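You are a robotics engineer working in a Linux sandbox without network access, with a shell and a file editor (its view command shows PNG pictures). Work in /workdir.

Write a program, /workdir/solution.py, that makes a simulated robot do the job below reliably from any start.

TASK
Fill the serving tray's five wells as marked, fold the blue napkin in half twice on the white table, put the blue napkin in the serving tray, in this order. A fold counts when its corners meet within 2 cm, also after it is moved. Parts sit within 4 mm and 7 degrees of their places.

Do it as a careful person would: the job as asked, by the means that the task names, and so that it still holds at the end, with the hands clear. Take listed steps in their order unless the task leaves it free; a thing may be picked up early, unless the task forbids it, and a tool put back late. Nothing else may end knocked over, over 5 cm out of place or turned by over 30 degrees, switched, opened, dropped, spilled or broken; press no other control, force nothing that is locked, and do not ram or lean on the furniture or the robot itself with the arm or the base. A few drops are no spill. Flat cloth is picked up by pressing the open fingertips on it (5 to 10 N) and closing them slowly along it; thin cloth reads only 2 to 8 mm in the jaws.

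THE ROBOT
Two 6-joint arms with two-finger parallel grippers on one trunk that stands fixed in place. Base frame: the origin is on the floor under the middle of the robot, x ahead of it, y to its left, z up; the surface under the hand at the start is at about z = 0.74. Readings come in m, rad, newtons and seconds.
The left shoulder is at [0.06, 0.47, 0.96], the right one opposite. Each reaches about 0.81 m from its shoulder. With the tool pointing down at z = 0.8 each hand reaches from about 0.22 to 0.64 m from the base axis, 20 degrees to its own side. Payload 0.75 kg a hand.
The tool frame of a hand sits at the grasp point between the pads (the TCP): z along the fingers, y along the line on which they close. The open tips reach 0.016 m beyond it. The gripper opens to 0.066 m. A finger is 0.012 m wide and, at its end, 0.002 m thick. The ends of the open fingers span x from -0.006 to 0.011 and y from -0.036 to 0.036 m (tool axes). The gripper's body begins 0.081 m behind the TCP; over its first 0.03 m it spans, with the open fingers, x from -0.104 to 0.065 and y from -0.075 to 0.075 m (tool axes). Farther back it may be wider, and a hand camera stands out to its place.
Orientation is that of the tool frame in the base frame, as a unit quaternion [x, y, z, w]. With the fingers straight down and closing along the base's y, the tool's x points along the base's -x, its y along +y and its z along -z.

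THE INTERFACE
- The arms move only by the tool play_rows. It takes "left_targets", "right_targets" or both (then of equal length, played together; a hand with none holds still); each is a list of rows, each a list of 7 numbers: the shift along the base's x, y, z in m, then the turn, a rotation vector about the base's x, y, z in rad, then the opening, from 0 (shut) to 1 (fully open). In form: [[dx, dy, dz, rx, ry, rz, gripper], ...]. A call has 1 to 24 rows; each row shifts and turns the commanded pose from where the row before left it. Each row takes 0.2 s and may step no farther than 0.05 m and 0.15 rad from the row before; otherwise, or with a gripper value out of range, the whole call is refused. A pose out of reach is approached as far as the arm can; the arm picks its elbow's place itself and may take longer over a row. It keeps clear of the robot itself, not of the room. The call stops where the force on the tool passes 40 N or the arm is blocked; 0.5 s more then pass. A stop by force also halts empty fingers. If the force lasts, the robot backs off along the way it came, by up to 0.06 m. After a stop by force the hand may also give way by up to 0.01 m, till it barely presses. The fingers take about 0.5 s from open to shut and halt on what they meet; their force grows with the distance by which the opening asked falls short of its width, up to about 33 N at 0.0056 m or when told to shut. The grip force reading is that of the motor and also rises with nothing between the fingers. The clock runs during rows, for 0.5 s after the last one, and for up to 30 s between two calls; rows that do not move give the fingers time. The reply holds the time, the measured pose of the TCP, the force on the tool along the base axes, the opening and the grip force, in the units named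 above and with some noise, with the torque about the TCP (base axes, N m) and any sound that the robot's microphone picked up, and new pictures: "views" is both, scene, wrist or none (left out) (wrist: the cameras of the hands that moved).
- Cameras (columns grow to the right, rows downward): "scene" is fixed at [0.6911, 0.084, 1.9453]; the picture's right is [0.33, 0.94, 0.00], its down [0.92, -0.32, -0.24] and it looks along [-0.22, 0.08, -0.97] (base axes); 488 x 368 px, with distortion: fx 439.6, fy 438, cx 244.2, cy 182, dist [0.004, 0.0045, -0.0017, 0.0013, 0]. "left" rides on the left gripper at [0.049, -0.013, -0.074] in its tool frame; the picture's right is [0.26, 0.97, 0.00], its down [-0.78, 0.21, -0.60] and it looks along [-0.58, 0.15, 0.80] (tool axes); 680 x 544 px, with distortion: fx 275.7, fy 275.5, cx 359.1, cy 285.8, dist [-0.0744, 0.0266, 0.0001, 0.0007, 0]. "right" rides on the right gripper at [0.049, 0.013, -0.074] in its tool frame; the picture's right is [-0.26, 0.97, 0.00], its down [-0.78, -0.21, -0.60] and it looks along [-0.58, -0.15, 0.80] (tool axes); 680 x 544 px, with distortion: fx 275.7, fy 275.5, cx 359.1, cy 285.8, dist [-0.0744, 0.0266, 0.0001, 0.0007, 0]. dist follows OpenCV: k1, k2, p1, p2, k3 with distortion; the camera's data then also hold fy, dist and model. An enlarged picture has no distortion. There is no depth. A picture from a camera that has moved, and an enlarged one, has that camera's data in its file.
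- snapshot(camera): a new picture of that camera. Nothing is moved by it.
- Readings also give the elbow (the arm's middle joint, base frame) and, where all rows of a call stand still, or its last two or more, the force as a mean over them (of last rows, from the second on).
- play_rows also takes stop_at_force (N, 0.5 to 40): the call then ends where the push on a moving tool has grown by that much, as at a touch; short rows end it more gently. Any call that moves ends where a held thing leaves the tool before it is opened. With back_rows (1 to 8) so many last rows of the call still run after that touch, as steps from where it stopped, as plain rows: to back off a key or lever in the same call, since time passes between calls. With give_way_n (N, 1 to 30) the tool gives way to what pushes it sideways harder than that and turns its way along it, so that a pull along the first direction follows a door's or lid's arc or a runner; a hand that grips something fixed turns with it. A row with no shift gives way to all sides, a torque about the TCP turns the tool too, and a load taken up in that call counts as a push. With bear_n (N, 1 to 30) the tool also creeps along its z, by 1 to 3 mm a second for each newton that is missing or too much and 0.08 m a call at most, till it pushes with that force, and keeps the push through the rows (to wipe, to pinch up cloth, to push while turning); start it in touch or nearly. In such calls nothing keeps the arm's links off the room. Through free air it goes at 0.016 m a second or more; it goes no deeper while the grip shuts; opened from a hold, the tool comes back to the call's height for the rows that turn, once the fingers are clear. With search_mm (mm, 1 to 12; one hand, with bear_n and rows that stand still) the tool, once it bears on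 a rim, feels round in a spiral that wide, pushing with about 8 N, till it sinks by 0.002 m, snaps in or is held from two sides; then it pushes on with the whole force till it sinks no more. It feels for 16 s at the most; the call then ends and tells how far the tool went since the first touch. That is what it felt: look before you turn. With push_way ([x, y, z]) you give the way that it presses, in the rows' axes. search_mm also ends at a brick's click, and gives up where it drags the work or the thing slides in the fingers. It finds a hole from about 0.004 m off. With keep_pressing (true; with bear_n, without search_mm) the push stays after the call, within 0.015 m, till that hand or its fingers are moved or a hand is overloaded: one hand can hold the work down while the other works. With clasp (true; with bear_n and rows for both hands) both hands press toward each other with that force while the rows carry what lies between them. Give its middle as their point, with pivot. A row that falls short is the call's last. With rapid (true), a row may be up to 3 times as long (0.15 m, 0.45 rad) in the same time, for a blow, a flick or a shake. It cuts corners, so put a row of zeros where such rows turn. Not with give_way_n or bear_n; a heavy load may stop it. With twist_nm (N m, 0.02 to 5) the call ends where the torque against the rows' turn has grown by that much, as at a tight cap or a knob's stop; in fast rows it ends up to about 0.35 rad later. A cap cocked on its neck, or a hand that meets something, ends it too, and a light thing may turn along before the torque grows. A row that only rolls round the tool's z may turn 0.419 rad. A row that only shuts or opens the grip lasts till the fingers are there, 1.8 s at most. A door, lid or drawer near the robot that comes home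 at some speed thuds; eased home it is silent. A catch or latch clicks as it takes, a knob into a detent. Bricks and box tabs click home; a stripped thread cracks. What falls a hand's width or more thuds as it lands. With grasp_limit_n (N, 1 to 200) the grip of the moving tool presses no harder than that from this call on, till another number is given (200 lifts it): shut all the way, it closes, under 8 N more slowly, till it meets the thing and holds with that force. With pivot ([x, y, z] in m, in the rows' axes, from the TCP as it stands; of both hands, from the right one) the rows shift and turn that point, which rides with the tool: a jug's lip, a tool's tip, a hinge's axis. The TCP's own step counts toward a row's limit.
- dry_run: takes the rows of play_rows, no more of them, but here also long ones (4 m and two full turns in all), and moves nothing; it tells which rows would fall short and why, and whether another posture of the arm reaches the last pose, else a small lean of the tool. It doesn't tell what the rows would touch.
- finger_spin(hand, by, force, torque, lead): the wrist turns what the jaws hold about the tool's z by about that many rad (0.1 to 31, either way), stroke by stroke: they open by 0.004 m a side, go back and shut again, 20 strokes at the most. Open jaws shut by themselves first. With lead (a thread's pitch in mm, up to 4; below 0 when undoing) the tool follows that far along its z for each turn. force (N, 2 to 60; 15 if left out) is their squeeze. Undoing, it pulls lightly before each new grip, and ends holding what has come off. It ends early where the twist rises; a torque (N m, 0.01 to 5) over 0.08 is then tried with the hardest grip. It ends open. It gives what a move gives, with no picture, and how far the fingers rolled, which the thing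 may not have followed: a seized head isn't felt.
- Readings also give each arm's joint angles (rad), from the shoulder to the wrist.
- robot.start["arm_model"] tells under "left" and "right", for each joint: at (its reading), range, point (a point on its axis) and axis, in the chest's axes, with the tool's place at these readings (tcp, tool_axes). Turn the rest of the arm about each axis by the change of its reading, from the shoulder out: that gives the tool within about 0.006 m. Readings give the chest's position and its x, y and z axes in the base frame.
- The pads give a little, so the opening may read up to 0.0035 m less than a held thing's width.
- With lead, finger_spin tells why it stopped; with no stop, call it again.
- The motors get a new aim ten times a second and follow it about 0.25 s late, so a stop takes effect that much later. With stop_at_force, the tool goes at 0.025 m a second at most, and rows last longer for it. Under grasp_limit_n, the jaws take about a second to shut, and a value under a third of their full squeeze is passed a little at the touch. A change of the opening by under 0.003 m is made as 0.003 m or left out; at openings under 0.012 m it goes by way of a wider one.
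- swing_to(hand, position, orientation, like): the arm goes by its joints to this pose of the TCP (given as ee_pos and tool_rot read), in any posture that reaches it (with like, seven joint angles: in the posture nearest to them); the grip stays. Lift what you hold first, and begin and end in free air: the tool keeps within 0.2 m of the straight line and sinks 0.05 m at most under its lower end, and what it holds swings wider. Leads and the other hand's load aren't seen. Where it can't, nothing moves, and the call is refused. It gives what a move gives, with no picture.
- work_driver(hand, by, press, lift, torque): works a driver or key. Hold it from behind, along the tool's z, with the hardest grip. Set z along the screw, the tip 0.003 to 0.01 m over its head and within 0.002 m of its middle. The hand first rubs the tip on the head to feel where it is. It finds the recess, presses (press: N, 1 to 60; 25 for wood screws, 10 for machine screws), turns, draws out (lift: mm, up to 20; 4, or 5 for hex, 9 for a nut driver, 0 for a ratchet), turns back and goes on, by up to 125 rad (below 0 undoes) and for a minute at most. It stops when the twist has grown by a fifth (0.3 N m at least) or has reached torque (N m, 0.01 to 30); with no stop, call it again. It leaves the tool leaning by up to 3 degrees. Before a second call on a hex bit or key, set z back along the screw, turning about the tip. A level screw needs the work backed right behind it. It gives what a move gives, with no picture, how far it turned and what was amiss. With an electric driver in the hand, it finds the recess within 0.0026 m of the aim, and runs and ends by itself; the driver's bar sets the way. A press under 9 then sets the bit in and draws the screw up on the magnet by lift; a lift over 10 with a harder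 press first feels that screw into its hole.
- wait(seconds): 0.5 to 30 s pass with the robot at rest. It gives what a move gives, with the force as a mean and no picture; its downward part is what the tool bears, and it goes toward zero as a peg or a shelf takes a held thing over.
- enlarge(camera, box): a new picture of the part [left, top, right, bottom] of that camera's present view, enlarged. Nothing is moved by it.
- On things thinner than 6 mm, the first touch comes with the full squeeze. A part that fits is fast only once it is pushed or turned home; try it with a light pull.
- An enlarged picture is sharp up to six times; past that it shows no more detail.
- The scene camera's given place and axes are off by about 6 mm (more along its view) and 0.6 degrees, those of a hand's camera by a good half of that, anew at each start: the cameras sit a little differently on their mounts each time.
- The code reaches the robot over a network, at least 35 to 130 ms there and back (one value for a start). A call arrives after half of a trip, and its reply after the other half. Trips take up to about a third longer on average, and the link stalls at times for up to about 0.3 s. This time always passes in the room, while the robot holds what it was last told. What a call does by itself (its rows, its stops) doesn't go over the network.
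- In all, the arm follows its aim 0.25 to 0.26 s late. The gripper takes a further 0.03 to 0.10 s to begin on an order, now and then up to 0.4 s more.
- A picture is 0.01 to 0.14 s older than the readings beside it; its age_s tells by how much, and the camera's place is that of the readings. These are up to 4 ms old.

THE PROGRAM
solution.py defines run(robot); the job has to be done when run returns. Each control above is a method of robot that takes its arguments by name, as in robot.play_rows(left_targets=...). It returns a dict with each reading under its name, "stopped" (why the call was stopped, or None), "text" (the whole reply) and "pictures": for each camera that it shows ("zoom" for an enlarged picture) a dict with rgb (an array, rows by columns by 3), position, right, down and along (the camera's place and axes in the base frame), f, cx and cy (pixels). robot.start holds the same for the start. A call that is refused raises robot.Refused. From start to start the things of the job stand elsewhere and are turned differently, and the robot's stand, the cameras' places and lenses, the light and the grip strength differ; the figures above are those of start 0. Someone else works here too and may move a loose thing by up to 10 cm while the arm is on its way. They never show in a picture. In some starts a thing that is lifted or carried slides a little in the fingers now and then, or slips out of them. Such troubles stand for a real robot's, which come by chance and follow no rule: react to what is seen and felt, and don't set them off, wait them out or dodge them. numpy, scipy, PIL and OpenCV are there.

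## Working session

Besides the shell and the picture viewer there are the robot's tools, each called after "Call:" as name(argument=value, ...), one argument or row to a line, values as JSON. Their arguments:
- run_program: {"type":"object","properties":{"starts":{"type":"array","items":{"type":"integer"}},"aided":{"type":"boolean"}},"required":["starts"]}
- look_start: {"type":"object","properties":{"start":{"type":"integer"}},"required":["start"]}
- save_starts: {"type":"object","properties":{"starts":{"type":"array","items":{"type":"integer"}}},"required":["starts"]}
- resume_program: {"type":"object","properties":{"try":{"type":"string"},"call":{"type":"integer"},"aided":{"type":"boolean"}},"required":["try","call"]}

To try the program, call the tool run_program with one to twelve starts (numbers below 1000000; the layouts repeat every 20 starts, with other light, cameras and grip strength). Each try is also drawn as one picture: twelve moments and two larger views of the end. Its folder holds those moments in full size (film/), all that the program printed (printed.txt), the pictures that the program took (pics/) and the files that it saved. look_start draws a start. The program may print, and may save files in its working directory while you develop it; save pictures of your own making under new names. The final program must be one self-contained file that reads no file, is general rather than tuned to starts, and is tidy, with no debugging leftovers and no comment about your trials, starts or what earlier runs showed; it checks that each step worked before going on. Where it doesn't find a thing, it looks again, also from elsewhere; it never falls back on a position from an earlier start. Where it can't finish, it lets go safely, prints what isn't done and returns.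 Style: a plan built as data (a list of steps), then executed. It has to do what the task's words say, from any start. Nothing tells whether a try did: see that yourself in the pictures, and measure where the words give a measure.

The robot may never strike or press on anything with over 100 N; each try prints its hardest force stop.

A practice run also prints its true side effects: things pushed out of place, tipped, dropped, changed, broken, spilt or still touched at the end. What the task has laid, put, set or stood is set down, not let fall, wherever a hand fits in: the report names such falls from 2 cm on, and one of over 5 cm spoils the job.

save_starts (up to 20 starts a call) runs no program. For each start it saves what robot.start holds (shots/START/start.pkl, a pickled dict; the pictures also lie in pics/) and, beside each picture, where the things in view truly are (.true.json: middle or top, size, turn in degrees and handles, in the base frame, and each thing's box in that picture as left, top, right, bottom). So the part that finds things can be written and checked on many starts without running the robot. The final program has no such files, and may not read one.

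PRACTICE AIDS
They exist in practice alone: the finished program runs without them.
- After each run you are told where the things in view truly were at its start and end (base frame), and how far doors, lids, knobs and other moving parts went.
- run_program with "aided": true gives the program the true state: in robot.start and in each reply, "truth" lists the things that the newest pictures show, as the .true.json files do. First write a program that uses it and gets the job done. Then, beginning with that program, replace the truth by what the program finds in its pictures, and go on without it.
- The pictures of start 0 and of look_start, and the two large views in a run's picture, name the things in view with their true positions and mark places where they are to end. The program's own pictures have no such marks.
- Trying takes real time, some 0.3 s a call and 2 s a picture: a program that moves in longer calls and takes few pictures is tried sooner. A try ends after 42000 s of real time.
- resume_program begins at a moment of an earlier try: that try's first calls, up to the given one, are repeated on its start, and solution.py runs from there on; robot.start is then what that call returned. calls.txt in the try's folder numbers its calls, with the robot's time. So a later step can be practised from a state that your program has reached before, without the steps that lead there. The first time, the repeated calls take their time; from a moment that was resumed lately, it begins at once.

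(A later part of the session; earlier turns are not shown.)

```bash
cd /workdir && cat src/d_tray_see.py; cat dev/t35.py; cat dev/sum.py; cat dev/pic2.py; ls dev runs
```

```text
# ---------------------------------------------------------------- seeing the tray and its parts

# The tray's frame lies on the table under its middle, with x along the row of wells and y toward that row.
TRAY_HALF = np.array([0.1495, 0.165])
BLOCK_Y, BLOCK_TOP, RIM_TOP, FLOOR_TOP, WELL_FLOOR = 0.075, 0.032, 0.0242, 0.006, 0.018
WELL_Y, LABEL_Y, LABEL_HALF = 0.1283, 0.087, np.array([0.02235, 0.00776])
BAY_MIDDLE, BAY_HALF = np.array([0.0, -0.0415, FLOOR_TOP]), np.array([0.141, 0.115])
TRAY_BOXES = np.array([[[-0.15, 0.073, 0], [0.15, 0.165, BLOCK_TOP]], [[-0.15, -0.165, 0], [0.15, -0.156, RIM_TOP]],
                       [[-0.15, -0.165, 0], [-0.141, 0.075, RIM_TOP]], [[0.141, -0.165, 0], [0.15, 0.075, RIM_TOP]],
                       [[-0.15, -0.165, 0], [0.15, 0.165, FLOOR_TOP]]])
WELL_LOOK, SIDE_LOOK = (0.45, 0.5, 0.5, 0.0), (0.5, 0.75, 0.9, 0.5)
CORNER_SIGNS = np.array([[-1, -1], [1, -1], [1, 1], [-1, 1]])

# A part's top is a bright ring as wide as its wall, or a cap with holes; hue is log(red / green) and log(blue / green)
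# there. It is held depth below its top. Its well lies behind the label with its name, which has the given look.
Part = namedtuple("Part", "name radius height wall holes hue contrast depth well_x well_radius label")
GLASS = Part("juice glass", 0.028, 0.080, 0.0024, 0, (0.05, 0.0), 0.1, 0.009, -0.11246, 0.02733, (-0.46, -0.77, -0.91, 0.4))
DIP = Part("dip pot", 0.025, 0.046, 0.003, 0, (-0.4, -0.3), 0.3, 0.003, -0.04316, 0.02436, (0.09, -0.54, -0.36, 0.25))
BUTTER = Part("butter pot", 0.0215, 0.042, 0.003, 0, (0.15, -0.9), 0.3, 0.003, 0.02012, 0.02084, (-0.64, -0.76, -0.15, 0.35))
SALT = Part("salt shaker", 0.013, 0.0535, 0.0, 6, (0.03, 0.0), 0.4, 0.011, 0.07341, 0.01531, (-0.69, -0.91, -1.03, 0.45))
PEPPER = Part("pepper shaker", 0.013, 0.0535, 0.0, 3, (0.03, 0.0), 0.4, 0.011, 0.12135, 0.01518, (0.6, 0.43, 0.3, 0.0))
PARTS = (BUTTER, DIP, SALT, PEPPER, GLASS)
HOLE_RING, CAP_RISE = 0.0055, 0.0012
LEAST_MATCH = 0.3


def ring(count):
    angles = np.arange(count) * 2 * np.pi / count
    return np.stack([np.cos(angles), np.sin(angles), 0 * angles], 1)


def tray_edges(eye):
    """The tray's edges as seen from this point, all in the tray's frame."""
    edges = Edges()
    for part in PARTS:
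        edges += Edges.circle([part.well_x, WELL_Y, BLOCK_TOP], part.well_radius, WELL_LOOK, 24)
        corners = np.c_[[part.well_x, LABEL_Y] + CORNER_SIGNS * LABEL_HALF, [BLOCK_TOP] * 4]
        for index, count in enumerate((11, 4, 11, 4)):
            edges += Edges.line(corners[index], corners[(index + 1) % 4], part.label, count)
    x, y = TRAY_HALF
    corners = np.array([[-x, -y], [x, -y], [x, BLOCK_Y], [x, y], [-x, y], [-x, BLOCK_Y]])
    for start, end in zip(corners, np.roll(corners, -1, 0)):
        facing = np.cross([*(end - start), 0], UP)[:2] @ (eye[:2] - start) > 0
        height = 0 if facing else BLOCK_TOP if min(start[1], end[1]) >= BLOCK_Y else RIM_TOP
        edges += Edges.line([*start, height], [*end, height], SIDE_LOOK, int(np.linalg.norm(end - start) / 0.008))
    return edges


def spot_tray(view):
    """The tray's frame, roughly: where its brown shape and its two coloured labels match the picture best."""
    plan = Map(view, (0.0, -0.6), (1.1, 0.85), TABLE_Z + RIM_TOP, 0.005)
    red, green, blue = np.moveaxis(np.log(plan.shade + 0.03), -1, 0)
    brown = np.clip((red - blue - 0.15) / 0.15, 0, 1) * (green < -0.6) * (red > green)
    layers = np.dstack([brown, blue > -0.4, green - red > 0.25, (green - blue > 0.5) & (green > -0.8)]).astype(np.float32)
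    offsets = np.arange(-48, 49) * plan.cell
    options = []
    for yaw in np.radians(np.arange(0, 360, 4)):
        local = (grid(offsets, offsets, [0]) @ turn(UP * yaw)).reshape(len(offsets), len(offsets), 3)[..., :2]
        beyond = (abs(local) - TRAY_HALF).max(-1)
        labels = [(abs(local - [part.well_x, LABEL_Y]) < LABEL_HALF + 0.002).all(-1) for part in (DIP, BUTTER)]
        shapes = [beyond < 0, (beyond > 0) & (beyond < 0.02), *labels]
        template = np.dstack([shape * weight / shape.sum() for shape, weight in zip(shapes, (3, 1, 0.6, 0.6))])
        _, score, _, cell = cv2.minMaxLoc(cv2.matchTemplate(layers, template.astype(np.float32), cv2.TM_CCORR))
        options.append((score, yaw, plan.place(np.add(cell, 48))[0]))
    _, yaw, middle = max(options, key=lambda option: option[0])
    return flat(middle, yaw)


def fit_tray(view, frame):
    """The tray's frame from a rough one, and how far the scene camera has to be moved for its size to be right.

    None if the tray is not there.
    """
    camera = inverse(frame) @ view.camera
    edges, shifts = tray_edges(camera[:3, 3]), np.arange(-0.018, 0.0181, 0.003)
    rough = best_camera(view, edges, camera, np.zeros(3), grid(shifts, shifts, [0], [0], [0], 4 * shifts), 3)
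    steps = np.c_[np.eye(6)[:, [0, 1, 5]] * [0.01, 0.01, 0.05], np.r_[0.015 * unit(rough[:3, 3]), 0, 0, 0]]
    fit = Fit(view, lambda x: edges, lambda x: nudged(rough, steps @ x, np.zeros(3)), np.zeros(4), (5, 3, 3))
    note("tray fit", fit.count, round(fit.share, 2), 1e3 * steps @ fit.x)
    if fit.share < 0.45:
        return None
    frame = view.camera @ inverse(nudged(rough, steps[:, :3] @ fit.x[:3], np.zeros(3)))
    return frame, frame[:3, :3] @ steps[:3, 3] * fit.x[3]


def circle_colours(view, frame, steps, radii, count):
    """The log colours on circles round the frame's origin after each of the steps, and where the first is in view."""
    circles = (np.reshape(radii, (-1, 1, 1)) * ring(count)).reshape(-1, 3) @ frame[:3, :3].T
    points = frame[:3, 3] + steps[:, None, :3] + circles + np.cross(steps[:, None, 3:], circles)
    pixels = view.project(points).reshape(len(steps), len(radii), count, 2)
    return np.log(view.colour(pixels) + 8), view.sees(pixels[:, 0])


def top_match(view, part, frame, steps, width):
    """How well the picture shows the part's top after each of these steps from the frame at its middle; 1 is best."""
    radii = part.radius + np.array([width, -width, width - part.wall, -width - part.wall][:4 if part.wall else 2])
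    colours, seen = circle_colours(view, frame, steps, radii, 36)
    hues = colours[:, 1, :, ::2] - colours[:, 1, :, 1:2]
    light = colours[..., 1:].mean(-1) if part.hue[1] > -0.1 else colours[..., 1]
    rises = [light[:, 1] - light[:, 0]] + ([light[:, 2] - light[:, 3]] if part.wall else [])
    rise = np.mean([np.maximum(np.tanh(rise / part.contrast), -0.4) for rise in rises], 0)
    return (rise * np.exp(-((hues - part.hue) ** 2).sum(-1) / 0.3) * seen).sum(1) / np.maximum(seen.sum(1), 22)


def close_match(view, part, frame, steps, width):
    """The same from near by and against any background: by both edges of a rim, or by the holes in a cap."""
    if part.wall:
        radii = part.radius + 0.45 * np.array([width, -width] * 2) - [0, 0, part.wall, part.wall]
        colours, _ = circle_colours(view, frame, steps, radii, 48)
        return np.tanh(np.linalg.norm(colours[:, ::2] - colours[:, 1::2], axis=-1) / (2 * part.contrast)).mean((1, 2))
    colours, _ = circle_colours(view, frame @ pose(UP * CAP_RISE), steps, HOLE_RING + np.array([0, -0.002, 0.002]), 48)
    light = colours.mean(-1)
    dark = np.tanh((light[:, 1:].min(1) - light[:, 0]) / 0.5)
    dark -= np.maximum(np.roll(dark, 3, 1), np.roll(dark, -3, 1)).clip(0)
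    return dark.clip(0).reshape(len(steps), part.holes, -1).mean(1).max(1)


def refine_top(view, part, frame, ways, reach, match=top_match):
    """The frame of the part's top, sought up to reach along each of the ways (steps of length 1), and its match."""
    for spacing, width in ((0.0015 if match is top_match else 0.001, 0.0014), (0.0004, 0.001), (0.00015, 0.0008)):
        offsets = spacing * np.arange(-round(reach / spacing), round(reach / spacing) + 1)
        steps = grid(*[offsets] * len(ways)) @ ways
        scores = match(view, part, frame, steps, width)
        frame, reach = nudged(frame, steps[scores.argmax()]), spacing
    return frame, scores.max()


def side_light(views, part, top):
    """How light the part's side is, from the pictures that show it."""
    lights, weights = [], []
    for view in views:
        eye = view.camera[:3, 3] - top[:3, 3]
        pixels = view.project(top[:3, 3] + part.radius * level(heading(eye)) - np.outer(np.linspace(0.02, 0.04, 6), UP))
        lights.append(view.colour(pixels)[:, 2].mean() / view.white)
        weights.append(view.sees(pixels).all() * np.clip(np.linalg.norm(eye[:2]) - part.radius, 0, 0.4 * eye[2]) / eye[2])
    return np.average(lights, weights=np.square(weights) + 1e-9)


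def ground_height(points):
    """How high a part stands at these places in the tray's frame: on the table, in the bay, on the block or in a well."""
    on_tray = (abs(points[:, :2]) < TRAY_HALF).all(1)
    in_well = np.min([np.hypot(points[:, 0] - part.well_x, points[:, 1] - WELL_Y) for part in PARTS], 0) < 0.012
    return np.select([in_well, on_tray & (points[:, 1] > BLOCK_Y), on_tray], [WELL_FLOOR + 0.003, BLOCK_TOP, FLOOR_TOP], 0.0)


def spot_parts(view, parts, tray, reach, taken):
    """The frames of these parts' tops within reach of the tray's bay, apart from the places that are taken."""
    offsets = np.arange(-reach, reach, 0.002)
    places = grid(offsets, offsets, [0]) + BAY_MIDDLE * [1, 1, 0]
    places = apply(tray, places + np.outer(ground_height(places), UP))
    found = {}
    for part in parts:
        free, frame = places, pose(UP * part.height)
        for other, top in {**taken, **found}.items():
            free = free[np.linalg.norm((free - top[:3, 3])[:, :2], axis=1) > 0.9 * (part.radius + other.radius)]
        steps = np.c_[free, 0 * free]
        scores = np.concatenate([top_match(view, part, frame, chunk, 0.0015) for chunk in np.array_split(steps, 20)])
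        top, score = refine_top(view, part, nudged(frame, steps[scores.argmax()]), np.eye(6)[:2], 0.003)
        note("spotted", part.name, round(score, 2), 1e3 * top[:3, 3])
        if score > LEAST_MATCH:
            found[part] = top
    return found
"""offline: cloth steps on the kinematic stand-in with a seated tray; usage t35.py EXTRA STARTS"""
import sys; sys.path.insert(0,'dev')
import numpy as np, offl, fake, util, synth
S=offl.load(sys.argv[1]); quiet=len(sys.argv)>3
S.Arm.take_bearings=lambda *a,**k: np.eye(4)
P=synth.picture; F=S.flat
real_see=S.see_napkin; real_plan=S.make_plan; real_end=S.crease_end
for n in map(int,sys.argv[2].split(',')):
    print('=====',n); T=util.truth(n); S.start_number=lambda:n; S.STARTS=[n]
    tr=[t for t in __import__('json').load(open(__import__('glob').glob(f'shots/{n}/pics/*scene.true.json')[0])) if t['name']=='serving tray'][0] if False else None
    row=[l for l in open('dev/layouts.txt').read().split('== ')[n+1].split('\n') if 'serving tray' in l][0]
    c=eval(row[row.index('['):row.index(']')+1]); yaw=np.radians(float(row.split()[-1]))
    oc=np.array(T['blue napkin']['own_corners']); f0=F(oc.mean(0),S.heading(oc[3]-oc[0]+oc[2]-oc[1]))
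    st={'stage':0,'y':0.045,'drag':0}
    def survey(self,body):
        self.frame=F(c,yaw); self.tops={p:S.inverse(self.frame)@self.seat(p) for p in S.PARTS}; self.seated=set(S.PARTS); st['tray']=self; S.park(body,body.arms.values())
    S.Tray.survey=survey
    def see(body,h):
        who=sys._getframe(1).f_code.co_name
        if who=='take_sides': pic=P(S.pose([0,-st['drag'],0])@f0); st['drag']+=0.06
        elif who=='see_strip': pic=P(F((0.357,st['y']-0.14),0.01),(0,1))
        elif who=='fold_again': pic=P(F((0.357,0.10),0.0),(0,1),(-1,-0.03))
        elif sys._getframe(2).f_code.co_name=='check_tray': pic=P(S.bay_frame(st['tray'])@F((-0.09,0.09),np.pi)@S.pose([0,0,-0.74]),(-1,0),(0,1))
        else: pic=P(F((0.357,0.10),np.pi),(-1,0),(0,1))
        return S.Cloth(S.View(pic),0.74,((0.16,-0.42),(0.86,0.6)))
    S.see_napkin=see
    def end(a,t): st['y']=real_end(a,t); return st['y']
    S.crease_end=end
    S.make_plan=lambda:[S.Step('survey',lambda b,t:t.survey(b),())]+real_plan()[6:]
    f=fake.Fake(S,n,[None])
    def trace(b,r,p):
        a=b.left; room=st['tray'].clearance(S.apply(a.tool,np.r_[S.hand_points(a.width),a.wrist+S.grid(*[[-0.04,0,0.04]]*3)])) if 'tray' in st else 1
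        if not quiet or room<0.012: print(f.n,round(r['t'],1),[(a.name[0],S.ints(S.apply(a.tool,S.TIP)),np.degrees(a.angles).round().astype(int).tolist()) for a in p],'room',round(1e3*room))
    S.trace=trace
    S.say=(lambda *a: print(*a) if any(k in str(a) for k in ('left_y','draw clear','room','FINAL','FOLD2','TROUBLE','DONE')) else None) if quiet else print
    S.trial(f)
import sys,re,glob
run=sys.argv[1]; pat=sys.argv[2] if len(sys.argv)>2 else '.'; 
for d in sorted(glob.glob(f'/workdir/runs/{run}_start*'),key=lambda x:int(x.split('start')[-1])):
    s=d.split('start')[-1]
    if len(sys.argv)>3 and s not in sys.argv[3].split(','): continue
    print('==',s)
    for l in open(d+'/log.txt'):
        if re.search(pat,l):
            m=re.match(r'\s*NAPKIN (.*?) (\[\[.*\]\]) (\S+) (\S+) d03.*d13 (.*)',l)
            if m:
                c=eval(m.group(2)); print('  ',m.group(1).ljust(8),' '.join('%d,%d,%d'%(p[0],p[1],p[2]-740) for p in c),'| d',*m.group(5).split()[:2])
            else: print('  ',l.strip()[:230])
"""usage: pic2.py COLS WIDTH run:starts:kind:call,call ... (pictures by my call number, nearest at or after)"""
import sys, glob, os, cv2, numpy as np; sys.path.insert(0,'/workdir/dev')
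from tile import tile
from calls import calls
def files(run,s,kind):
    d=f'/workdir/runs/{run}_start{s}/pics/'
    ids=sorted({int(os.path.basename(x).split('_')[0]) for x in glob.glob(d+'*.png')})[1:]
    withpics=[i for i,(n,k,r) in enumerate(calls(run,s),1) if n in('snapshot','enlarge') or k.get('views') not in (None,'none')]
    if len(ids)!=len(withpics): print('count mismatch',len(ids),len(withpics))
    return {c:f for c,i in zip(withpics,ids) for f in [f'{d}{i:03d}_{kind}.png'] if os.path.exists(f)}
if __name__=='__main__':
    ims=[]
    for a in sys.argv[3:]:
        run,starts,kind,idx=a.split(':')
        for s in starts.split(','):
            fs=files(run,s,kind)
            for i in map(int,idx.split(',')):
                c=min(x for x in fs if x>=i) if i>=0 else sorted(fs)[i]
                im=cv2.LUT(cv2.imread(fs[c]),((np.arange(256)/255)**0.8*255).astype('uint8')); cv2.putText(im,f's{s} {c} {kind}',(4,24),0,0.8*im.shape[1]/680,(0,255,255),2,cv2.LINE_AA); ims.append(im)
    tile(ims,'/workdir/dev/t.png',int(sys.argv[1]),int(sys.argv[2]))
dev:
base.py
build.sh
calls.py
col.py
e.py
e1.py
e10.py
e11.py
e12.py
e13.py
e14.py
e15.py
e16.py
e17.py
e2.py
e3.py
e3a.py
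e3b.py
e4.py
e5.py
e6.py
e7.py
e8.py
e9.py
ear.py
ear2.py
errm.py
fake.py
fing.pkl
fing.py
fing2.py
fric.py
lag.pkl
lag.py
lag2.py
layouts.txt
lib0.py
m_left0.png
m_left1.png
m_right0.png
m_right1.png
m_scene0.png
m_scene1.png
mont.py
nip.py
o0.png
o5.png
o9.png
offl.py
old_b_arm.py
old_cloth_see.py
optb.py
pic.py
pic2.py
play.pkl
rec.py
recpic.py
sag.npy
scoop.py
sol_033.py
src_032
src_033
stiff.npy
sum.py
synth.py
t.png
t1.py
t10.py
t11.py
t12.py
t13.py
t14.py
t15.py
t16.py
t17.py
t18.py
t19.py
t2.py
t20.py
t21.py
t22.py
t23.py
t24.py
t25.py
t26.py
t27.py
t28.py
t29.py
t3.py
t30.py
t31.py
t32.py
t33.py
t34.py
t35.py
t36.py
t37.py
t38.py
t39.py
t4.py
t5.py
t6.py
t7.py
t8.py
t9.py
t_a.png
t_b.png
tile.py
traym.py
util.py

runs:
002_start9
003_start9
004_start9
005_start0
005_start5
005_start9
006_start0
006_start5
006_start9
007_start0
007_start1
007_start10
007_start11
007_start2
007_start3
007_start4
007_start5
007_start6
007_start7
007_start8
007_start9
008_start0
008_start1
008_start10
008_start11
008_start2
008_start3
008_start4
008_start5
008_start6
008_start7
008_start8
008_start9
009_start0
010_start19
011_start19
012_start0
012_start1
012_start10
012_start11
012_start2
012_start3
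012_start4
012_start5
012_start6
012_start7
012_start8
012_start9
013_start0
013_start1
013_start10
013_start11
013_start13
013_start2
013_start3
013_start4
013_start5
013_start7
013_start8
013_start9
014_start0
014_start1
014_start10
014_start11
014_start2
014_start3
014_start4
014_start5
014_start6
014_start7
014_start8
014_start9
015_start0
015_start1
015_start10
015_start11
015_start18
015_start2
015_start3
015_start4
015_start5
015_start7
015_start8
015_start9
016_start0
017_start1
018_start0
018_start1
018_start10
018_start11
018_start18
018_start2
018_start3
018_start4
018_start5
018_start7
018_start8
018_start9
019_start0
019_start1
019_start10
019_start11
019_start15
019_start2
019_start3
019_start4
019_start5
019_start7
019_start8
019_start9
020_start0
020_start1
020_start10
020_start11
020_start15
020_start2
020_start3
020_start4
020_start5
020_start7
020_start8
020_start9
021_start0
021_start1
021_start10
021_start11
021_start15
021_start18
021_start2
021_start3
021_start4
021_start5
021_start8
021_start9
022_start0
022_start1
022_start10
022_start11
022_start15
022_start18
022_start2
022_start3
022_start4
022_start5
022_start8
022_start9
023_start0
023_start1
023_start10
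023_start11
023_start15
023_start19
023_start2
023_start3
023_start4
023_start5
023_start8
023_start9
024_start0
024_start1
024_start2
025_start1
025_start10
025_start11
025_start12
025_start15
025_start19
025_start2
025_start3
025_start5
025_start7
025_start8
025_start9
026_start1
026_start2
026_start3
026_start5
027_start20
027_start21
027_start22
027_start23
027_start24
027_start25
027_start27
027_start30
027_start33
027_start34
027_start38
027_start39
028_start20
028_start21
028_start22
028_start23
028_start24
028_start25
028_start27
028_start30
028_start33
028_start34
028_start38
028_start39
029_start1
029_start10
029_start11
029_start12
029_start15
029_start19
029_start2
029_start3
029_start5
029_start7
029_start8
029_start9
030_start1
030_start10
030_start11
030_start12
030_start15
030_start19
030_start2
030_start3
030_start5
030_start7
030_start8
030_start9
031_start1
031_start10
031_start11
031_start12
031_start15
031_start19
031_start2
031_start3
031_start5
031_start7
031_start8
031_start9
032_start1
032_start10
032_start11
032_start12
032_start15
032_start19
032_start2
032_start3
032_start5
032_start7
032_start8
032_start9
033_start0
033_start1
033_start10
033_start14
033_start17
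033_start18
033_start19
033_start3
033_start4
033_start6
033_start7
033_start9
034_start10
035_start1
```

```bash
cd /workdir && python3 dev/sum.py 033 'SPREAD|TROUBLE|sides|WIDTH|held|NOT SEATED' | cut -c1-190 | head -200
```

```text
== 0
   NOT SEATED the dip pot or the tray has moved
   [58] t=123.0 (157) | l [503.5 327.2 862.9] e[ 64.7 -87.7  30.4] F[-3.  1. -0.] w0.0 stopped in row 8 (left hand): the held thing left the tool; the commanded pose is now the measured one 
   NOT SEATED an arm was stopped on its way (stopped in row 8 (left hand): the held thing left the tool; the commanded pose is now the measured one)
   TROUBLE the salt shaker is not in its well
   NOT SEATED the pepper shaker or the tray has moved
   NOT SEATED the juice glass is caught on the rim
   closed left [-0.7  2.6  2.1] WIDTH 1.9
   closed right [-1.6 -1.   2.9] WIDTH 1.9
   SPREAD fold1 370 [[4, 368, 1], [1, 2, 1], [-1, -2, 1], [-13, 364, 2]] at [522, -353] top 0.757 0.51
   sides [-3, 179, 0, 179]
   closed right [-1.9 12.8  3.4] WIDTH 0.0
   closed right [-0.3 11.9  3.5] WIDTH 2.3
   held [46, 36, 0]
   SPREAD left off 19 [[1, -14, 3], [1, 1, 1], [-1, -1, 1], [-10, -16, 1]] at [530, -81] top 0.766 0.27
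   SPREAD before carry 19 [[1, 14, 3], [-1, -1, 1], [1, 1, 1], [11, 15, 1]] at [530, -81] top 0.766 0.27
   closed left [4.9 9.9 4.4] WIDTH 8.7
   SPREAD towing 18 [[-6, -8, 3], [1, 1, 1], [-1, -1, 1], [-16, -5, 2]] at [533, -55] top 0.817 0.21
   SPREAD towing 17 [[-5, -7, 3], [2, 1, 1], [-2, -1, 1], [-15, -4, 2]] at [628, 19] top 0.829 0.2
   SPREAD towing 19 [[-5, -10, 12], [1, 1, 1], [-1, -1, 2], [-16, -7, 6]] at [704, 149] top 0.853 0.19
   SPREAD towing 16 [[-3, -2, 8], [1, 0, 7], [-1, 0, 8], [-14, -3, 9]] at [688, 219] top 0.78 0.23
   SPREAD END 16 [[2, 3, 9], [-1, 0, 7], [1, 0, 8], [14, 5, 9]] at [689, 219] top 0.781 0.25
   FINAL seated 4 margins [35, 21] [66, 26] sides [181, 179]
   TROUBLE a part has left its well
== 1
   NOT SEATED the butter pot or the tray has moved
   NOT SEATED the butter pot is caught on the rim
   NOT SEATED the pepper shaker is caught on the rim
   NOT SEATED the pepper shaker is caught on the rim
   NOT SEATED the pepper shaker is caught on the rim
   NOT SEATED the pepper shaker is caught on the rim
   closed left [ 2.3 -3.3  4.1] WIDTH 1.6
   closed right [0.6 1.2 2.8] WIDTH 2.2
   SPREAD fold1 370 [[2, 368, 1], [-1, 3, 1], [1, -3, 2], [-9, 365, 2]] at [527, -289] top 0.762 0.52
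   sides [0, 180, 3, 179]
   closed right [-1.2 12.5  4.3] WIDTH 2.0
   held [44, 26, 0]
   SPREAD left off 19 [[6, -15, 1], [-1, 2, 1], [1, -2, 2], [-3, -17, 1]] at [549, -67] top 0.77 0.26
   SPREAD before carry 19 [[-4, 16, 1], [1, -2, 1], [-1, 2, 2], [5, 17, 1]] at [549, -67] top 0.77 0.26
   closed left [ 2.8 11.3  4.3] WIDTH 4.0
   SPREAD towing 16 [[8, -8, 2], [-1, 2, 1], [1, -2, 2], [-3, -14, 2]] at [523, 19] top 0.824 0.21
   SPREAD towing 17 [[8, -9, 2], [-1, 3, 1], [1, -3, 2], [-4, -14, 2]] at [513, 124] top 0.824 0.21
   SPREAD towing 17 [[6, -5, 16], [0, 1, 2], [0, -1, 2], [-9, -7, 9]] at [517, 212] top 0.825 0.22
   SPREAD towing 15 [[8, 2, 8], [0, 1, 7], [0, -1, 8], [-8, 0, 9]] at [528, 270] top 0.788 0.25
   SPREAD END 16 [[-7, -3, 8], [1, -1, 7], [-1, 1, 8], [7, 2, 9]] at [528, 270] top 0.777 0.26
   FINAL seated 5 margins [69, 14] [25, 25] sides [184, 186]
== 3
   NOT SEATED the butter pot or the tray has moved
   NOT SEATED the salt shaker is caught on the rim
   closed left [-1.2  1.7  2.6] WIDTH 1.8
   closed right [1.5 0.6 2.6] WIDTH 1.8
   SPREAD fold1 371 [[1, 369, 1], [0, 2, 1], [0, -2, 1], [-12, 363, 2]] at [522, -317] top 0.759 0.51
   sides [-1, 181, 0, 180]
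   closed right [-1.6 13.2  5. ] WIDTH 0.0
   closed right [-1.7 11.8  4.6] WIDTH 1.8
   held [46, 42, 0]
   SPREAD left off 12 [[8, -9, 1], [0, 1, 1], [0, -1, 1], [-1, -10, 1]] at [521, -96] top 0.76 0.27
   SPREAD before carry 12 [[-8, 10, 1], [-1, -1, 1], [1, 1, 1], [2, 10, 1]] at [521, -96] top 0.76 0.27
   closed left [1.8 8.9 3.5] WIDTH 4.1
   SPREAD towing 11 [[4, -10, 2], [1, 0, 1], [-1, 0, 1], [-4, -6, 2]] at [533, -37] top 0.821 0.22
   SPREAD towing 9 [[8, -3, 2], [1, 1, 1], [-1, -1, 1], [0, 1, 2]] at [609, 63] top 0.819 0.22
   SPREAD towing 17 [[10, 13, 5], [2, 0, 1], [-2, 0, 2], [1, 12, 4]] at [643, 173] top 0.818 0.23
   SPREAD towing 18 [[7, 16, 10], [2, 0, 7], [-2, 0, 8], [-2, 15, 9]] at [619, 258] top 0.778 0.26
   SPREAD END 17 [[-9, -14, 9], [-1, 0, 7], [1, 0, 8], [-2, -15, 9]] at [619, 258] top 0.766 0.27
   FINAL seated 5 margins [74, 20] [24, 20] sides [189, 184]
== 4
   closed left [-1.   1.5  1.5] WIDTH 2.0
   closed right [-1.1 -2.7  1.6] WIDTH 8.4
   SPREAD fold1 372 [[11, 369, 1], [-11, 3, 1], [11, -3, 1], [-1, 363, 2]] at [520, -276] top 0.759 0.51
   sides [0, 179, 0, 177]
   TROUBLE the napkin has slipped out of the fingers
== 6
   NOT SEATED the pepper shaker or the tray has moved
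   closed left [-0.4  4.2  1.8] WIDTH 0.0
   closed right [-3.4 -1.7  2.4] WIDTH 2.4
   closed left [-3.3 -0.5  2.1] WIDTH 1.9
   closed right [-3.6 -1.9  2.8] WIDTH 2.4
   SPREAD fold1 387 [[-26, 376, 1], [0, 11, 1], [0, -11, 1], [-10, 356, 1]] at [526, -286] top 0.756 0.55
   sides [-7, 172, -15, 173]
   closed right [-0.5 12.5  1.9] WIDTH 2.4
   held [55, 27, 0]
   SPREAD left off 57 [[-30, -38, 1], [-1, 11, 1], [1, -11, 1], [-8, -24, 5]] at [548, -72] top 0.765 0.28
   SPREAD before carry 57 [[27, 40, 1], [1, -11, 1], [-1, 11, 1], [7, 24, 5]] at [548, -72] top 0.765 0.28
   closed left [5.3 9.2 4.8] WIDTH 3.1
   SPREAD towing 57 [[-34, -34, 1], [1, 11, 1], [-1, -11, 1], [-9, -19, 3]] at [526, 32] top 0.831 0.23
   SPREAD towing 54 [[-33, -31, 1], [1, 11, 1], [-1, -11, 1], [-9, -17, 4]] at [518, 135] top 0.83 0.23
   SPREAD towing 39 [[-27, -10, 40], [1, 6, 19], [-1, -6, 33], [-12, -4, 36]] at [518, 232] top 0.832 0.21
   SPREAD towing 38 [[-29, -14, 7], [1, 8, 7], [-1, -8, 7], [-12, -8, 10]] at [520, 289] top 0.788 0.25
   SPREAD END 38 [[24, 20, 7], [0, -8, 7], [0, 8, 7], [9, 10, 10]] at [519, 288] top 0.781 0.26
   FINAL seated 5 margins [50, 5] [38, 29] sides [189, 185]
== 7
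   NOT SEATED the juice glass is caught on the rim
   closed left [ 0.1 -0.3  3.6] WIDTH 3.2
   closed right [3.  1.7 3.9] WIDTH 1.6
   SPREAD fold1 370 [[8, 368, 1], [-1, 2, 1], [1, -2, 2], [-6, 365, 2]] at [521, -285] top 0.759 0.52
   sides [-3, 180, 1, 181]
   closed right [-1.5 13.9  4.6] WIDTH 1.6
   held [45, 27, 0]
   SPREAD left off 12 [[6, -2, 2], [0, 2, 1], [0, -2, 2], [-5, -6, 3]] at [542, -76] top 0.763 0.27
   SPREAD before carry 12 [[-6, 2, 2], [0, -2, 1], [0, 2, 2], [5, 6, 3]] at [542, -76] top 0.763 0.27
   SPREAD before carry 12 [[-6, 2, 2], [0, -2, 1], [0, 2, 2], [5, 6, 3]] at [542, -76] top 0.763 0.27
   SPREAD before carry 12 [[-6, 2, 2], [0, -2, 1], [0, 2, 2], [5, 6, 3]] at [542, -76] top 0.763 0.27
   TROUBLE the folded napkin is not caught
== 9
   closed left [ 0.4 -2.8  3.3] WIDTH 1.9
   closed right [ 0.9 -1.8  2.2] WIDTH 3.4
   SPREAD fold1 366 [[6, 366, 1], [0, 1, 1], [0, -1, 2], [-11, 365, 2]] at [526, -313] top 0.761 0.5
   sides [7, 180, 4, 179]
   closed right [-1.2 13.4  3.2] WIDTH 2.8
   held [44, 27, 0]
   SPREAD left off 19 [[10, -16, 3], [-1, 0, 1], [1, 0, 2], [-1, -19, 1]] at [542, -74] top 0.773 0.27
   SPREAD before carry 19 [[-10, 16, 3], [1, 0, 1], [-1, 0, 2], [2, 19, 1]] at [542, -74] top 0.773 0.27
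   closed left [3.4 9.9 4.6] WIDTH 3.4
   SPREAD towing 21 [[14, 1, 1], [-1, 0, 1], [1, 0, 2], [3, -17, 1]] at [527, 24] top 0.817 0.23
   SPREAD towing 23 [[15, 2, 1], [-1, -1, 1], [1, 1, 2], [0, -16, 1]] at [494, 103] top 0.817 0.23
   SPREAD towing 27 [[16, 0, 21], [-1, 0, 1], [1, 0, 3], [-4, -7, 4]] at [475, 176] top 0.816 0.23
   SPREAD towing 28 [[19, 9, 7], [-1, -1, 7], [1, 1, 7], [-5, -6, 9]] at [475, 231] top 0.776 0.26
   SPREAD END 27 [[-18, -10, 7], [1, 0, 7], [-1, 0, 7], [4, 5, 9]] at [475, 231] top 0.768 0.27
   FINAL seated 5 margins [68, 12] [27, 21] sides [192, 180]
== 10
   NOT SEATED the butter pot is caught on the rim
   NOT SEATED the butter pot is caught on the rim
   NOT SEATED the dip pot or the tray has moved
   NOT SEATED the dip pot is caught on the rim
   NOT SEATED the salt shaker is caught on the rim
   NOT SEATED the pepper shaker is caught on the rim
   NOT SEATED the pepper shaker is caught on the rim
   NOT SEATED the pepper shaker is caught on the rim
   NOT SEATED the pepper shaker is caught on the rim
   TROUBLE the pepper shaker is not in its well
   closed left [-2.1  0.7  4.8] WIDTH 2.0
   closed right [2.7 1.8 3.8] WIDTH 2.0
   SPREAD fold1 370 [[5, 368, 1], [1, 2, 1], [-1, -2, 1], [-10, 364, 2]] at [508, -323] top 0.758 0.52
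   sides [1, 182, 2, 180]
   closed right [-1.8 13.6  4.1] WIDTH 3.4
   held [44, 29, 0]
   SPREAD left off 16 [[7, -10, 1], [1, 2, 1], [-1, -2, 1], [-5, -13, 2]] at [532, -80] top 0.76 0.27
   SPREAD before carry 16 [[-6, 11, 1], [-1, -2, 1], [1, 2, 1], [7, 12, 2]] at [532, -80] top 0.76 0.27
   closed left [2.2 8.7 6.6] WIDTH 5.4
   SPREAD towing 15 [[8, -6, 2], [2, 1, 1], [-2, -1, 1], [-8, -7, 2]] at [528, -52] top 0.826 0.21
   SPREAD towing 16 [[8, -7, 2], [2, 1, 1], [-2, -1, 1], [-9, -5, 2]] at [582, 20] top 0.819 0.21
   SPREAD towing 17 [[7, 2, 2], [1, 1, 1], [-1, -1, 1], [-9, -2, 3]] at [647, 125] top 0.833 0.22
   SPREAD towing 17 [[7, 3, 7], [1, -1, 7], [-1, 1, 8], [-9, 0, 9]] at [656, 199] top 0.794 0.24
   SPREAD END 17 [[-6, -5, 7], [-1, 0, 7], [1, 0, 8], [9, 2, 9]] at [656, 199] top 0.771 0.26
   FINAL seated 4 margins [51, 8] [47, 39] sides [184, 183]
   TROUBLE a part has left its well
== 14
   NOT SEATED the pepper shaker is caught on the rim
   NOT SEATED the juice glass or the tray has moved
   closed left [-0.6  1.8  3. ] WIDTH 2.3
   closed right [-1.9  0.6  3.2] WIDTH 1.9
   SPREAD fold1 373 [[0, 370, 1], [1, 3, 1], [-1, -3, 1], [-11, 363, 2]] at [519, -314] top 0.757 0.52
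   sides [0, 181, 2, 179]
   closed right [-2.3 13.6  4.4] WIDTH 1.7
   held [45, 29, 0]
   SPREAD left off 8 [[2, -4, 3], [0, 3, 1], [0, -3, 1], [-4, -4, 2]] at [549, -83] top 0.769 0.26
   SPREAD before carry 8 [[-2, 4, 3], [0, -3, 1], [0, 3, 1], [4, 4, 2]] at [549, -83] top 0.769 0.26
   SPREAD before carry 8 [[-2, 4, 3], [0, -3, 1], [0, 3, 1], [4, 4, 2]] at [549, -83] top 0.769 0.26
   SPREAD before carry 8 [[-2, 4, 3], [0, -3, 1], [0, 3, 1], [4, 4, 2]] at [549, -83] top 0.769 0.26
   TROUBLE the folded napkin is not caught
== 17
   closed left [0.4 1.8 2. ] WIDTH 2.8
   closed right [-2.4 -0.5  2. ] WIDTH 2.4
   SPREAD fold1 369 [[-1, 367, 1], [1, 2, 1], [-1, -2, 1], [-21, 362, 2]] at [541, -295] top 0.759 0.51
   sides [-1, 180, -1, 176]
   closed right [-3.  13.1  4.4] WIDTH 0.0
   closed right [-0.9 12.1  4.3] WIDTH 2.0
   held [53, 36, 0]
   SPREAD left off 30 [[0, -21, 1], [1, 1, 1], [-1, -1, 1], [-13, -25, 1]] at [552, -60] top 0.761 0.27
   SPREAD before carry 30 [[2, 21, 1], [-1, -1, 1], [1, 1, 1], [16, 23, 1]] at [552, -60] top 0.761 0.27
   closed left [1.3 4.6 3.5] WIDTH 8.8
   SPREAD towing 28 [[-7, -11, 1], [2, 1, 1], [-2, -1, 1], [-25, -10, 1]] at [531, -24] top 0.823 0.21
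   SPREAD towing 29 [[-4, -9, 1], [2, 1, 1], [-2, -1, 1], [-26, -8, 1]] at [607, 51] top 0.816 0.22
   SPREAD towing 26 [[-2, 0, 2], [2, 0, 1], [-2, 0, 1], [-22, -11, 1]] at [664, 145] top 0.817 0.23
   SPREAD towing 26 [[-2, 0, 8], [2, 0, 7], [-2, 0, 7], [-22, -11, 8]] at [669, 221] top 0.775 0.26
   SPREAD END 26 [[0, 1, 8], [-1, -1, 7], [1, 1, 7], [16, 18, 8]] at [669, 221] top 0.768 0.27
   FINAL seated 5 margins [14, 18] [63, 8] sides [183, 193]
== 18
   closed left [0.9 2.3 2.3] WIDTH 1.8
   closed right [-1.2 -2.5  3.1] WIDTH 1.8
   SPREAD fold1 368 [[4, 366, 1], [1, 2, 1], [-1, -2, 1], [-10, 361, 2]] at [537, -301] top 0.758 0.51
   sides [0, 180, 1, 180]
   closed right [-1.  13.9  4.4] WIDTH 1.8
   held [44, 29, 0]
   SPREAD left off 14 [[11, -9, 1], [1, 1, 1], [-1, -1, 1], [-2, -9, 1]] at [557, -61] top 0.76 0.27
   SPREAD before carry 14 [[-10, 9, 1], [-1, -1, 1], [1, 1, 1], [2, 9, 1]] at [557, -61] top 0.76 0.27
   closed left [3.5 9.4 4.2] WIDTH 5.0
   SPREAD towing 14 [[12, 2, 1], [1, 2, 1], [-1, -2, 1], [1, -8, 2]] at [531, 28] top 0.827 0.21
   SPREAD towing 14 [[12, -1, 1], [1, 1, 1], [-1, -1, 1], [0, -7, 2]] at [501, 106] top 0.826 0.21
   SPREAD towing 16 [[10, 2, 1], [2, 1, 1], [-2, -1, 1], [-7, -2, 2]] at [492, 155] top 0.83 0.22
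   SPREAD towing 15 [[9, 2, 7], [2, -1, 7], [-2, 1, 8], [-7, 0, 8]] at [507, 214] top 0.787 0.25
   SPREAD END 16 [[-8, -6, 7], [-1, 0, 7], [1, 0, 8], [7, 1, 8]] at [507, 214] top 0.77 0.27
   FINAL seated 5 margins [34, 1] [54, 38] sides [186, 183]
== 19
   closed left [ 1.  -3.5  3.6] WIDTH 2.0
   closed right [ 1.3 -0.   2.5] WIDTH 2.0
   SPREAD fold1 371 [[1, 368, 1], [0, 3, 1], [0, -3, 1], [-8, 361, 2]] at [528, -288] top 0.763 0.53
   sides [-2, 179, 1, 180]
   closed right [ 0.4 14.4  5. ] WIDTH 0.0
   closed right [ 0.2 11.8  4.4] WIDTH 2.0
```

```bash
cd /workdir && python3 dev/sum.py 033 '.' 1 | sed -n '/fold the napkin in half [0-9]/,$p' | cut -c1-210
```

```text
   STEP fold the napkin in half 220
   [221] t=447.2 (520) | l [ 242.3  560.8 1005.8] e[2.1 0.8 5.8] F[6. 1. 3.] w64.4 | r [ 239.2 -499.5  997.1] e[-0.8  0.5 -2.9] F[1. 2. 3.] w66.0
   draw clear 0.0
   truth map residual [ 0.5  0.3  1.3  0.5 -0.5 -2.4 -1.4  1.5]
   [224] t=452.4 (525) | l [502.6  76.1 856.1] e[2.1 4.6 5.8] F[-12.   9.   0.] w47.2 | r [ 452.8 -253.2  850.7] e[ 0.1 -0.4 -0.3] F[-8. -4. -0.] w47.0
   bearings left 511 0.98 3.1 [-0.  -0.8  3.1 -3.   0.1  1. ] [0. 0. 0.]
   bearings right 504 1.0 1.9 [ -6.4 -12.4   1.8  12.2  10.  -77.4] [0. 0. 0.]
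   [225] t=454.1 (526) | l [498.1  65.4 770.8] e[1.2 1.6 4.5] F[-12.  12.   2.] w47.2 | r [ 450.6 -254.3  767.1] e[0.4 0.  1.2] F[-5. -2.  4.] w47.0
   [226] t=456.6 (532) | l [500.2  60.9 760.3] e[ 3.4 -2.9 -6. ] F[-10.   9.   6.] w47.2 | r [ 451.7 -252.9  759.2] e[ 1.5  1.4 -6.7] F[-6. -4.  7.] w46.8
   pressed left [ 1.4 -0.9  3.9] [-0.  -0.   0.1]
   pressed right [-1.2 -0.3  3.2] [-0.4  0.7  0.3]
   [227] t=460.0 (543) | l [501.1  58.6 760.5] e[ 0.9 -2.3  0.2] F[ 4. -3.  7.] w1.6 | r [ 453.4 -251.6  758.8] e[ 1.6  1.4 -0.4] F[-0. -1.  7.] w2.2
   closed left [ 2.3 -3.3  4.1] WIDTH 1.6
   closed right [0.6 1.2 2.8] WIDTH 2.2
   closed   350,129,1 299,-230,1 615,-284,1 666,76,1 | d 320 321
   left_y 0.045
   [228] t=461.3 (547) | l [501.1  56.9 801.4] e[-0.1 -1.6  1. ] F[-2.  0. -4.] w1.6 | r [ 455.1 -250.1  798.5] e[ 1.6  1.6 -0.3] F[ 0.  0. -4.] w2.2
   [229] t=465.3 (560) | l [576.2  39.3 936.4] e[-1.2 -3.3  0.3] F[-14.  10.  -1.] w1.6 | r [ 583.3 -279.5  940.3] e[ 1.5 -0.5  3. ] F[-13.  -5.  -2.] w2.2
   hanging  596,83,14 584,-277,19 586,-285,20 609,73,24 | d 19 8
   [230] t=468.3 (570) | l [571.5  42.1 929.3] e[-2.7 -4.4 -2.1] F[10. -6. -4.] w1.6
   [231] t=469.6 (574) | l [570.5  42.7 926. ] e[-1.4 -2.3 -1.5] F[ 8. -7. -5.] w1.6
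   [232] t=473.7 (590) | l [359.6  43.7 759.8] e[ 2.2 -0.5 -0.6] F[ 3. -6. -5.] w1.6 | r [ 363.8 -275.4  765.7] e[-0.1  3.5  1.2] F[ 5.  4. -4.] w2.2
   laid     528,89,1 534,-272,1 536,-277,1 518,85,2 | d 11 5
   [233] t=474.8 (594) | r [ 365.1 -272.4  769. ] e[1.1 3.1 0.3] F[ 2. -0. -5.] w20.2
   [234] t=476.8 (600) | r [ 347.7 -276.9  856.9] e[-0.4  2.1  0.9] F[ 1.  1. -5.] w20.2
   [235] t=480.7 (610) | r [ 240.9 -497.6 1000.6] e[1.1 2.6 0.7] F[ 0.  2. -4.] w20.2
   SPREAD fold1 370 [[2, 368, 1], [-1, 3, 1], [1, -3, 2], [-9, 365, 2]] at [527, -289] top 0.762 0.52
   sides [0, 180, 3, 179]
   STEP take the folded napkin's open corner 237
   [238] t=482.5 (617) | r [ 239.9 -500.4 1000.7] e[ 0.  -0.2  0.8] F[5. 2. 2.] w20.2
   [241] t=486.8 (633) | r [ 456.3 -136.9  850.3] e[ 2.  -0.2 -0.7] F[-9. -9.  0.] w60.2
   bearings right 192 0.91 0.7 [ 1.2  0.2  0.3 -2.3  0.2 -0.9] [0. 0. 0.]
   [242] t=488.3 (636) | r [ 452.  -135.8  768.4] e[-0.5  2.5  0.5] F[ 1. -0.  2.] w60.2
   [243] t=490.9 (645) | r [ 451.5 -136.   760.2] e[-1.   2.3 -7.7] F[-3. -2.  6.] w60.2
   pressed right [-2.8  0.4  4.2] [-0.3  0.4 -0.1]
   AT pinned tip off [-4, 4, 1] corners from goal [[154, 43, 1], [152, -321, 1], [155, -327, 2], [143, 40, 2]] top 0.763 w 1.6
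   [244] t=492.8 (654) | l [374.5  33.8 779.5] e[2.3 2.  0.8] F[ 2. -2.  4.] w54.4
   AT open tip off [3, 2, 1] corners from goal [[155, 43, 1], [152, -321, 1], [155, -327, 2], [145, 41, 2]] top 0.766 w 54.4
   [245] t=496.7 (669) | l [481.3  44.3 778.9] e[-1.  -1.2  0.2] F[-6.  5.  3.] w54.4
   AT slid tip off [-1, -1, 0] corners from goal [[46, 29, 4], [41, -335, 1], [44, -340, 2], [36, 25, 6]] top 0.765 w 54.4
   [246] t=499.4 (679) | l [479.1  46.5 778.2] e[-1.5 -0.7 -0.5] F[-9.  5.  5.] w54.4
   AT round tip off [-1, -1, 0] corners from goal [[47, 28, 5], [41, -335, 1], [44, -340, 2], [38, 24, 9]] top 0.759 w 54.4
   [247] t=501.4 (688) | l [479.8  59.1 762.1] e[ 0.2 -1.4  0.3] F[ 3. -3.  2.] w1.8
   AT shut tip off [0, -1, 4] corners from goal [[43, 26, 18], [41, -335, 1], [44, -340, 2], [35, 20, 21]] top 0.766 w 1.8
   [248] t=503.1 (693) | r [ 453.9 -133.6  856.1] e[1.5 2.1 0.9] F[ 0.  1. -4.] w60.2
   STEP fold the napkin in half again 248
   [249] t=506.9 (703) | r [ 240.8 -499.3 1002.5] e[0.9 1.  2.6] F[5. 1. 1.] w60.2
   AT seen tip off [-43, -26, 10] corners from goal [[0, 1, 16], [-2, -361, 1], [0, -366, 2], [-8, -5, 21]] top 0.765 w 2.0
   [252] t=511.9 (718) | r [320.4  43.7 838.9] e[ 1.5  2.8 -0.2] F[-2. -4.  2.] w48.2
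   bearings right 120 0.95 1.3 [ 0.5 -1.2 -1.1 -7.7  0.9  0.3] [0. 0. 0.]
   [253] t=513.2 (722) | r [347.9  55.2 778.9] e[ 0.8 -2.   4.7] F[-4. -7.  4.] w48.2
   [254] t=516.0 (733) | r [350.7  59.7 762.8] e[  3.3   2.6 -11.5] F[-3. -6.  6.] w48.2
   pressed right [2.6 0.3 4.7] [-0.3 -0.4  0.5]
   [255] t=519.5 (748) | r [359.9  50.8 762.3] e[-3.9 12.  -0.6] F[1. 8. 6.] w2.0
   closed right [-1.2 12.5  4.3] WIDTH 2.0
   closed   526,89,14 516,-260,1 518,-265,2 518,82,19 | d 12 5
   held [44, 26, 0]
   [256] t=520.9 (755) | r [367.6  29.8 796.3] e[ 4.4 -8.5 -7.5] F[ 3.  8. -6.] w2.0 | l [478.4  62.6 800.9] e[-0.8  1.1  0.1] F[ 8. -6. -7.] w1.8
   hands 63 [-108, -17, -8] [-112.  -39.  -17.] [-69.  23.  89.]
   [257] t=523.5 (766) | r [370.6 117.3 940.2] e[ 7.5 -5.8 -3.6] F[ -5. -14.  -2.] w2.0 | l [480.6 146.9 939.7] e[ 1.3  1.2 -1.1] F[ 9. -4. -3.] w1.8
   hands 58 [-107, -13, -2] [-126.  -53.   -5.] [-34.  48.  48.]
   AT drawn tip off [-41, 222, 188] corners from goal [[5, 247, 199], [-3, 5, 1], [-2, 0, 2], [-3, 239, 202]] top 0.943 w 1.8
   [260] t=527.4 (779) | r [381.4 -48.1 820.6] e[ 1.6 -8.4 -3.2] F[-1.  1.  3.] w2.0 | l [493.2  -3.1 820.6] e[ 0.3  1.8 -0.2] F[-8.  7.  4.] w1.8
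   hands 65 [-110, -29, -3] [-122.  -35.    3.] [-98.  13. 108.]
   [261] t=529.5 (787) | r [387.5 -75.7 766.3] e[ 3.8 -1.2 -1.5] F[-0.  1.  2.] w2.0 | l [496.3 -38.3 765.1] e[-0.4  1.3  0.4] F[-10.   8.   5.] w1.8
   hands 58 [-107, -21, -2] [-122.  -32.    5.] [-141.   16.  149.]
   AT laid tip off [-44, 36, 14] corners from goal [[1, 55, 31], [-2, 13, 1], [-1, 9, 2], [-9, 49, 33]] top 0.773 w 1.8
   [262] t=531.0 (794) | r [400.3 -94.2 762.9] e[-1.4 -1.5 -3.4] F[ 2.  6. -6.] w44.0
   opened   546,-13,30 549,-53,1 552,-57,2 537,-21,33 | d 12 5
   [263] t=532.6 (799) | r [404.2 -97.  843.3] e[ 2.6 -4.1 -2.8] F[ 0.  1. -3.] w43.8
   [264] t=536.2 (810) | r [ 242.4 -508.9  996.5] e[ 2.6 -8.6 -3.5] F[-1.  1. -4.] w43.8
   [265] t=537.6 (815) | l [501.4 -54.8 780.8] e[ 1.7 -0.4 -1.1] F[-10.  11.   4.] w45.8
   opened   557,-67,16 550,-52,1 553,-56,2 551,-71,1 | d 17 5
   [266] t=539.3 (818) | l [499.  -55.5 859. ] e[-0.7 -1.  -3. ] F[ 1. -0. -6.] w45.8
   SPREAD left off 19 [[6, -15, 1], [-1, 2, 1], [1, -2, 2], [-3, -17, 1]] at [549, -67] top 0.77 0.26
   [267] t=541.1 (819) | l [481.9 147.2 939.4] e[ 2.6  1.4 -1.4] F[10. -4. -3.] w45.8
   [268] t=544.5 (821) | l [ 361.5  250.5 1000.4] e[1.4 0.5 0.5] F[ 8. -4.  2.] w45.8
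   [269] t=548.4 (824) | l [240.4 558.9 998.2] e[ 0.2 -1.1 -1.7] F[-4. -3. -4.] w45.8 | r [ 241.8 -501.9  999.5] e[ 1.9 -1.6 -0.5] F[ 4. -3.  2.] w43.8
   FOLD2 misses closed, open [[10, -11], [12, -1]]
   STEP lay the napkin in the tray 271
   [272] t=550.1 (826) | l [ 240.5  560.3 1000.8] e[0.3 0.3 0.9] F[-2. -3. -4.] w45.8 | r [ 240.5 -500.1 1000.2] e[0.6 0.2 0.2] F[ 4. -1.  3.] w43.8
   tray fit 344 0.81 [-0.1  0.6 -0.3  0.   0.   2.6]
   seated? butter pot 0.74 [ 0.4 -0.4]
   seated? dip pot 0.75 [-1.1 -0.3]
   seated? salt shaker 0.83 [ 1.6 -0.1]
   seated? pepper shaker 0.7 [2.3 0.6]
   seated? juice glass 0.42 [-2.   1.4]
   [275] t=552.3 (829) | l [ 241.   560.7 1000.4] e[0.8 0.7 0.5] F[3. 1. 3.] w45.8 | r [ 239.8 -500.  1000. ] e[-0.1  0.3 -0. ] F[ 3. -1.  1.] w43.8
   SPREAD before carry 19 [[-4, 16, 1], [1, -2, 1], [-1, 2, 2], [5, 17, 1]] at [549, -67] top 0.77 0.26
   stack [449, -7] [185, 185] 10.270992587055055
   [278] t=556.6 (834) | l [435.5  68.1 852.8] e[ 0.2 -1.   1.9] F[-9. 11.  0.] w57.8
   bearings left 66 0.79 4.1 [ 0.2 -2.6  3.2 -5.2 -1.3 -0. ] [0. 0. 0.]
   [279] t=557.9 (835) | l [434.   69.7 778.7] e[ 0.8 -1.7  0.8] F[ 2. -3.  2.] w57.8
   [280] t=561.1 (847) | l [433.9  70.8 760.4] e[  0.6  -0.6 -17.5] F[-1.  1.  6.] w57.6
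   pressed left [-1.4  1.8  4.4] [ 0.4  0.5 -0.2]
   [281] t=564.5 (865) | l [444.6  51.9 760.3] e[ 4.7  9.5 -0.2] F[-9. 11.  7.] w4.0
   closed left [ 2.8 11.3  4.3] WIDTH 4.0
   closed   560,-69,3 549,-57,1 552,-62,2 551,-76,2 | d 11 6
   room 38 [35, 49, 62, 62, 62, 62, 62, 62, 62, 62, 62, 62, 62, 62, 62, 62, 62, 62, 62, 62, 62, 62, 62, 62, 62, 62, 62, 62, 62, 54, 45, 36, 27, 18]
   [282] t=567.3 (876) | l [434.  132.8 820.8] e[-2.4 -9.9  2.9] F[  8. -10.  -4.] w2.2
   SPREAD towing 16 [[8, -8, 2], [-1, 2, 1], [1, -2, 2], [-3, -14, 2]] at [523, 19] top 0.824 0.21
   [283] t=570.2 (887) | l [440.5 248.6 821.8] e[-0.  -3.4  3.9] F[ 9. -6. -4.] w2.2
   SPREAD towing 17 [[8, -9, 2], [-1, 3, 1], [1, -3, 2], [-4, -14, 2]] at [513, 124] top 0.824 0.21
   [284] t=572.9 (899) | l [461.7 353.8 819.5] e[-1.6 -5.4  1.5] F[ 0. -0. -3.] w2.2
   SPREAD towing 17 [[6, -5, 16], [0, 1, 2], [0, -1, 2], [-9, -7, 9]] at [517, 212] top 0.825 0.22
   [285] t=575.4 (913) | l [478.5 435.2 777.2] e[-1.5 -6.6  3.2] F[-7. -1.  2.] w2.2
   SPREAD towing 15 [[8, 2, 8], [0, 1, 7], [0, -1, 8], [-8, 0, 9]] at [528, 270] top 0.788 0.25
   [286] t=576.8 (919) | l [481.3 455.5 777. ] e[-0.8 -2.   0.1] F[-5. -0.  0.] w44.8
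   opened   532,280,8 524,279,7 525,277,8 517,277,9 | d 15 2
   [287] t=578.4 (923) | l [480.1 454.1 856.9] e[-2.  -3.4 -0. ] F[ 0.  0. -4.] w44.8
   STEP check the filled tray 287
   [288] t=581.1 (924) | l [ 237.   553.1 1005.5] e[-3.2 -7.   5.5] F[6. 2. 3.] w44.8 | r [ 241.6 -500.6  999.7] e[ 1.7 -0.3 -0.2] F[-3.  0. -3.] w43.8
   tray fit 344 0.81 [ 0.   0.6 -0.   0.   0.   2.6]
   seated? butter pot 0.74 [ 0.4 -0.3]
   seated? dip pot 0.75 [-1.1 -0.3]
   seated? salt shaker 0.83 [1.6 0. ]
   seated? pepper shaker 0.68 [2.3 0.6]
   seated? juice glass 0.42 [-1. -0.]
   [291] t=583.3 (928) | l [241. 559. 999.] e[ 0.7 -1.1 -1. ] F[-2. -2. -2.] w44.8 | r [ 240.8 -499.9 1000.3] e[0.9 0.4 0.3] F[ 4.  1. -1.] w43.8
   SPREAD END 16 [[-7, -3, 8], [1, -1, 7], [-1, 1, 8], [7, 2, 9]] at [528, 270] top 0.777 0.26
   FINAL seated 5 margins [69, 14] [25, 25] sides [184, 186]
   DONE
```

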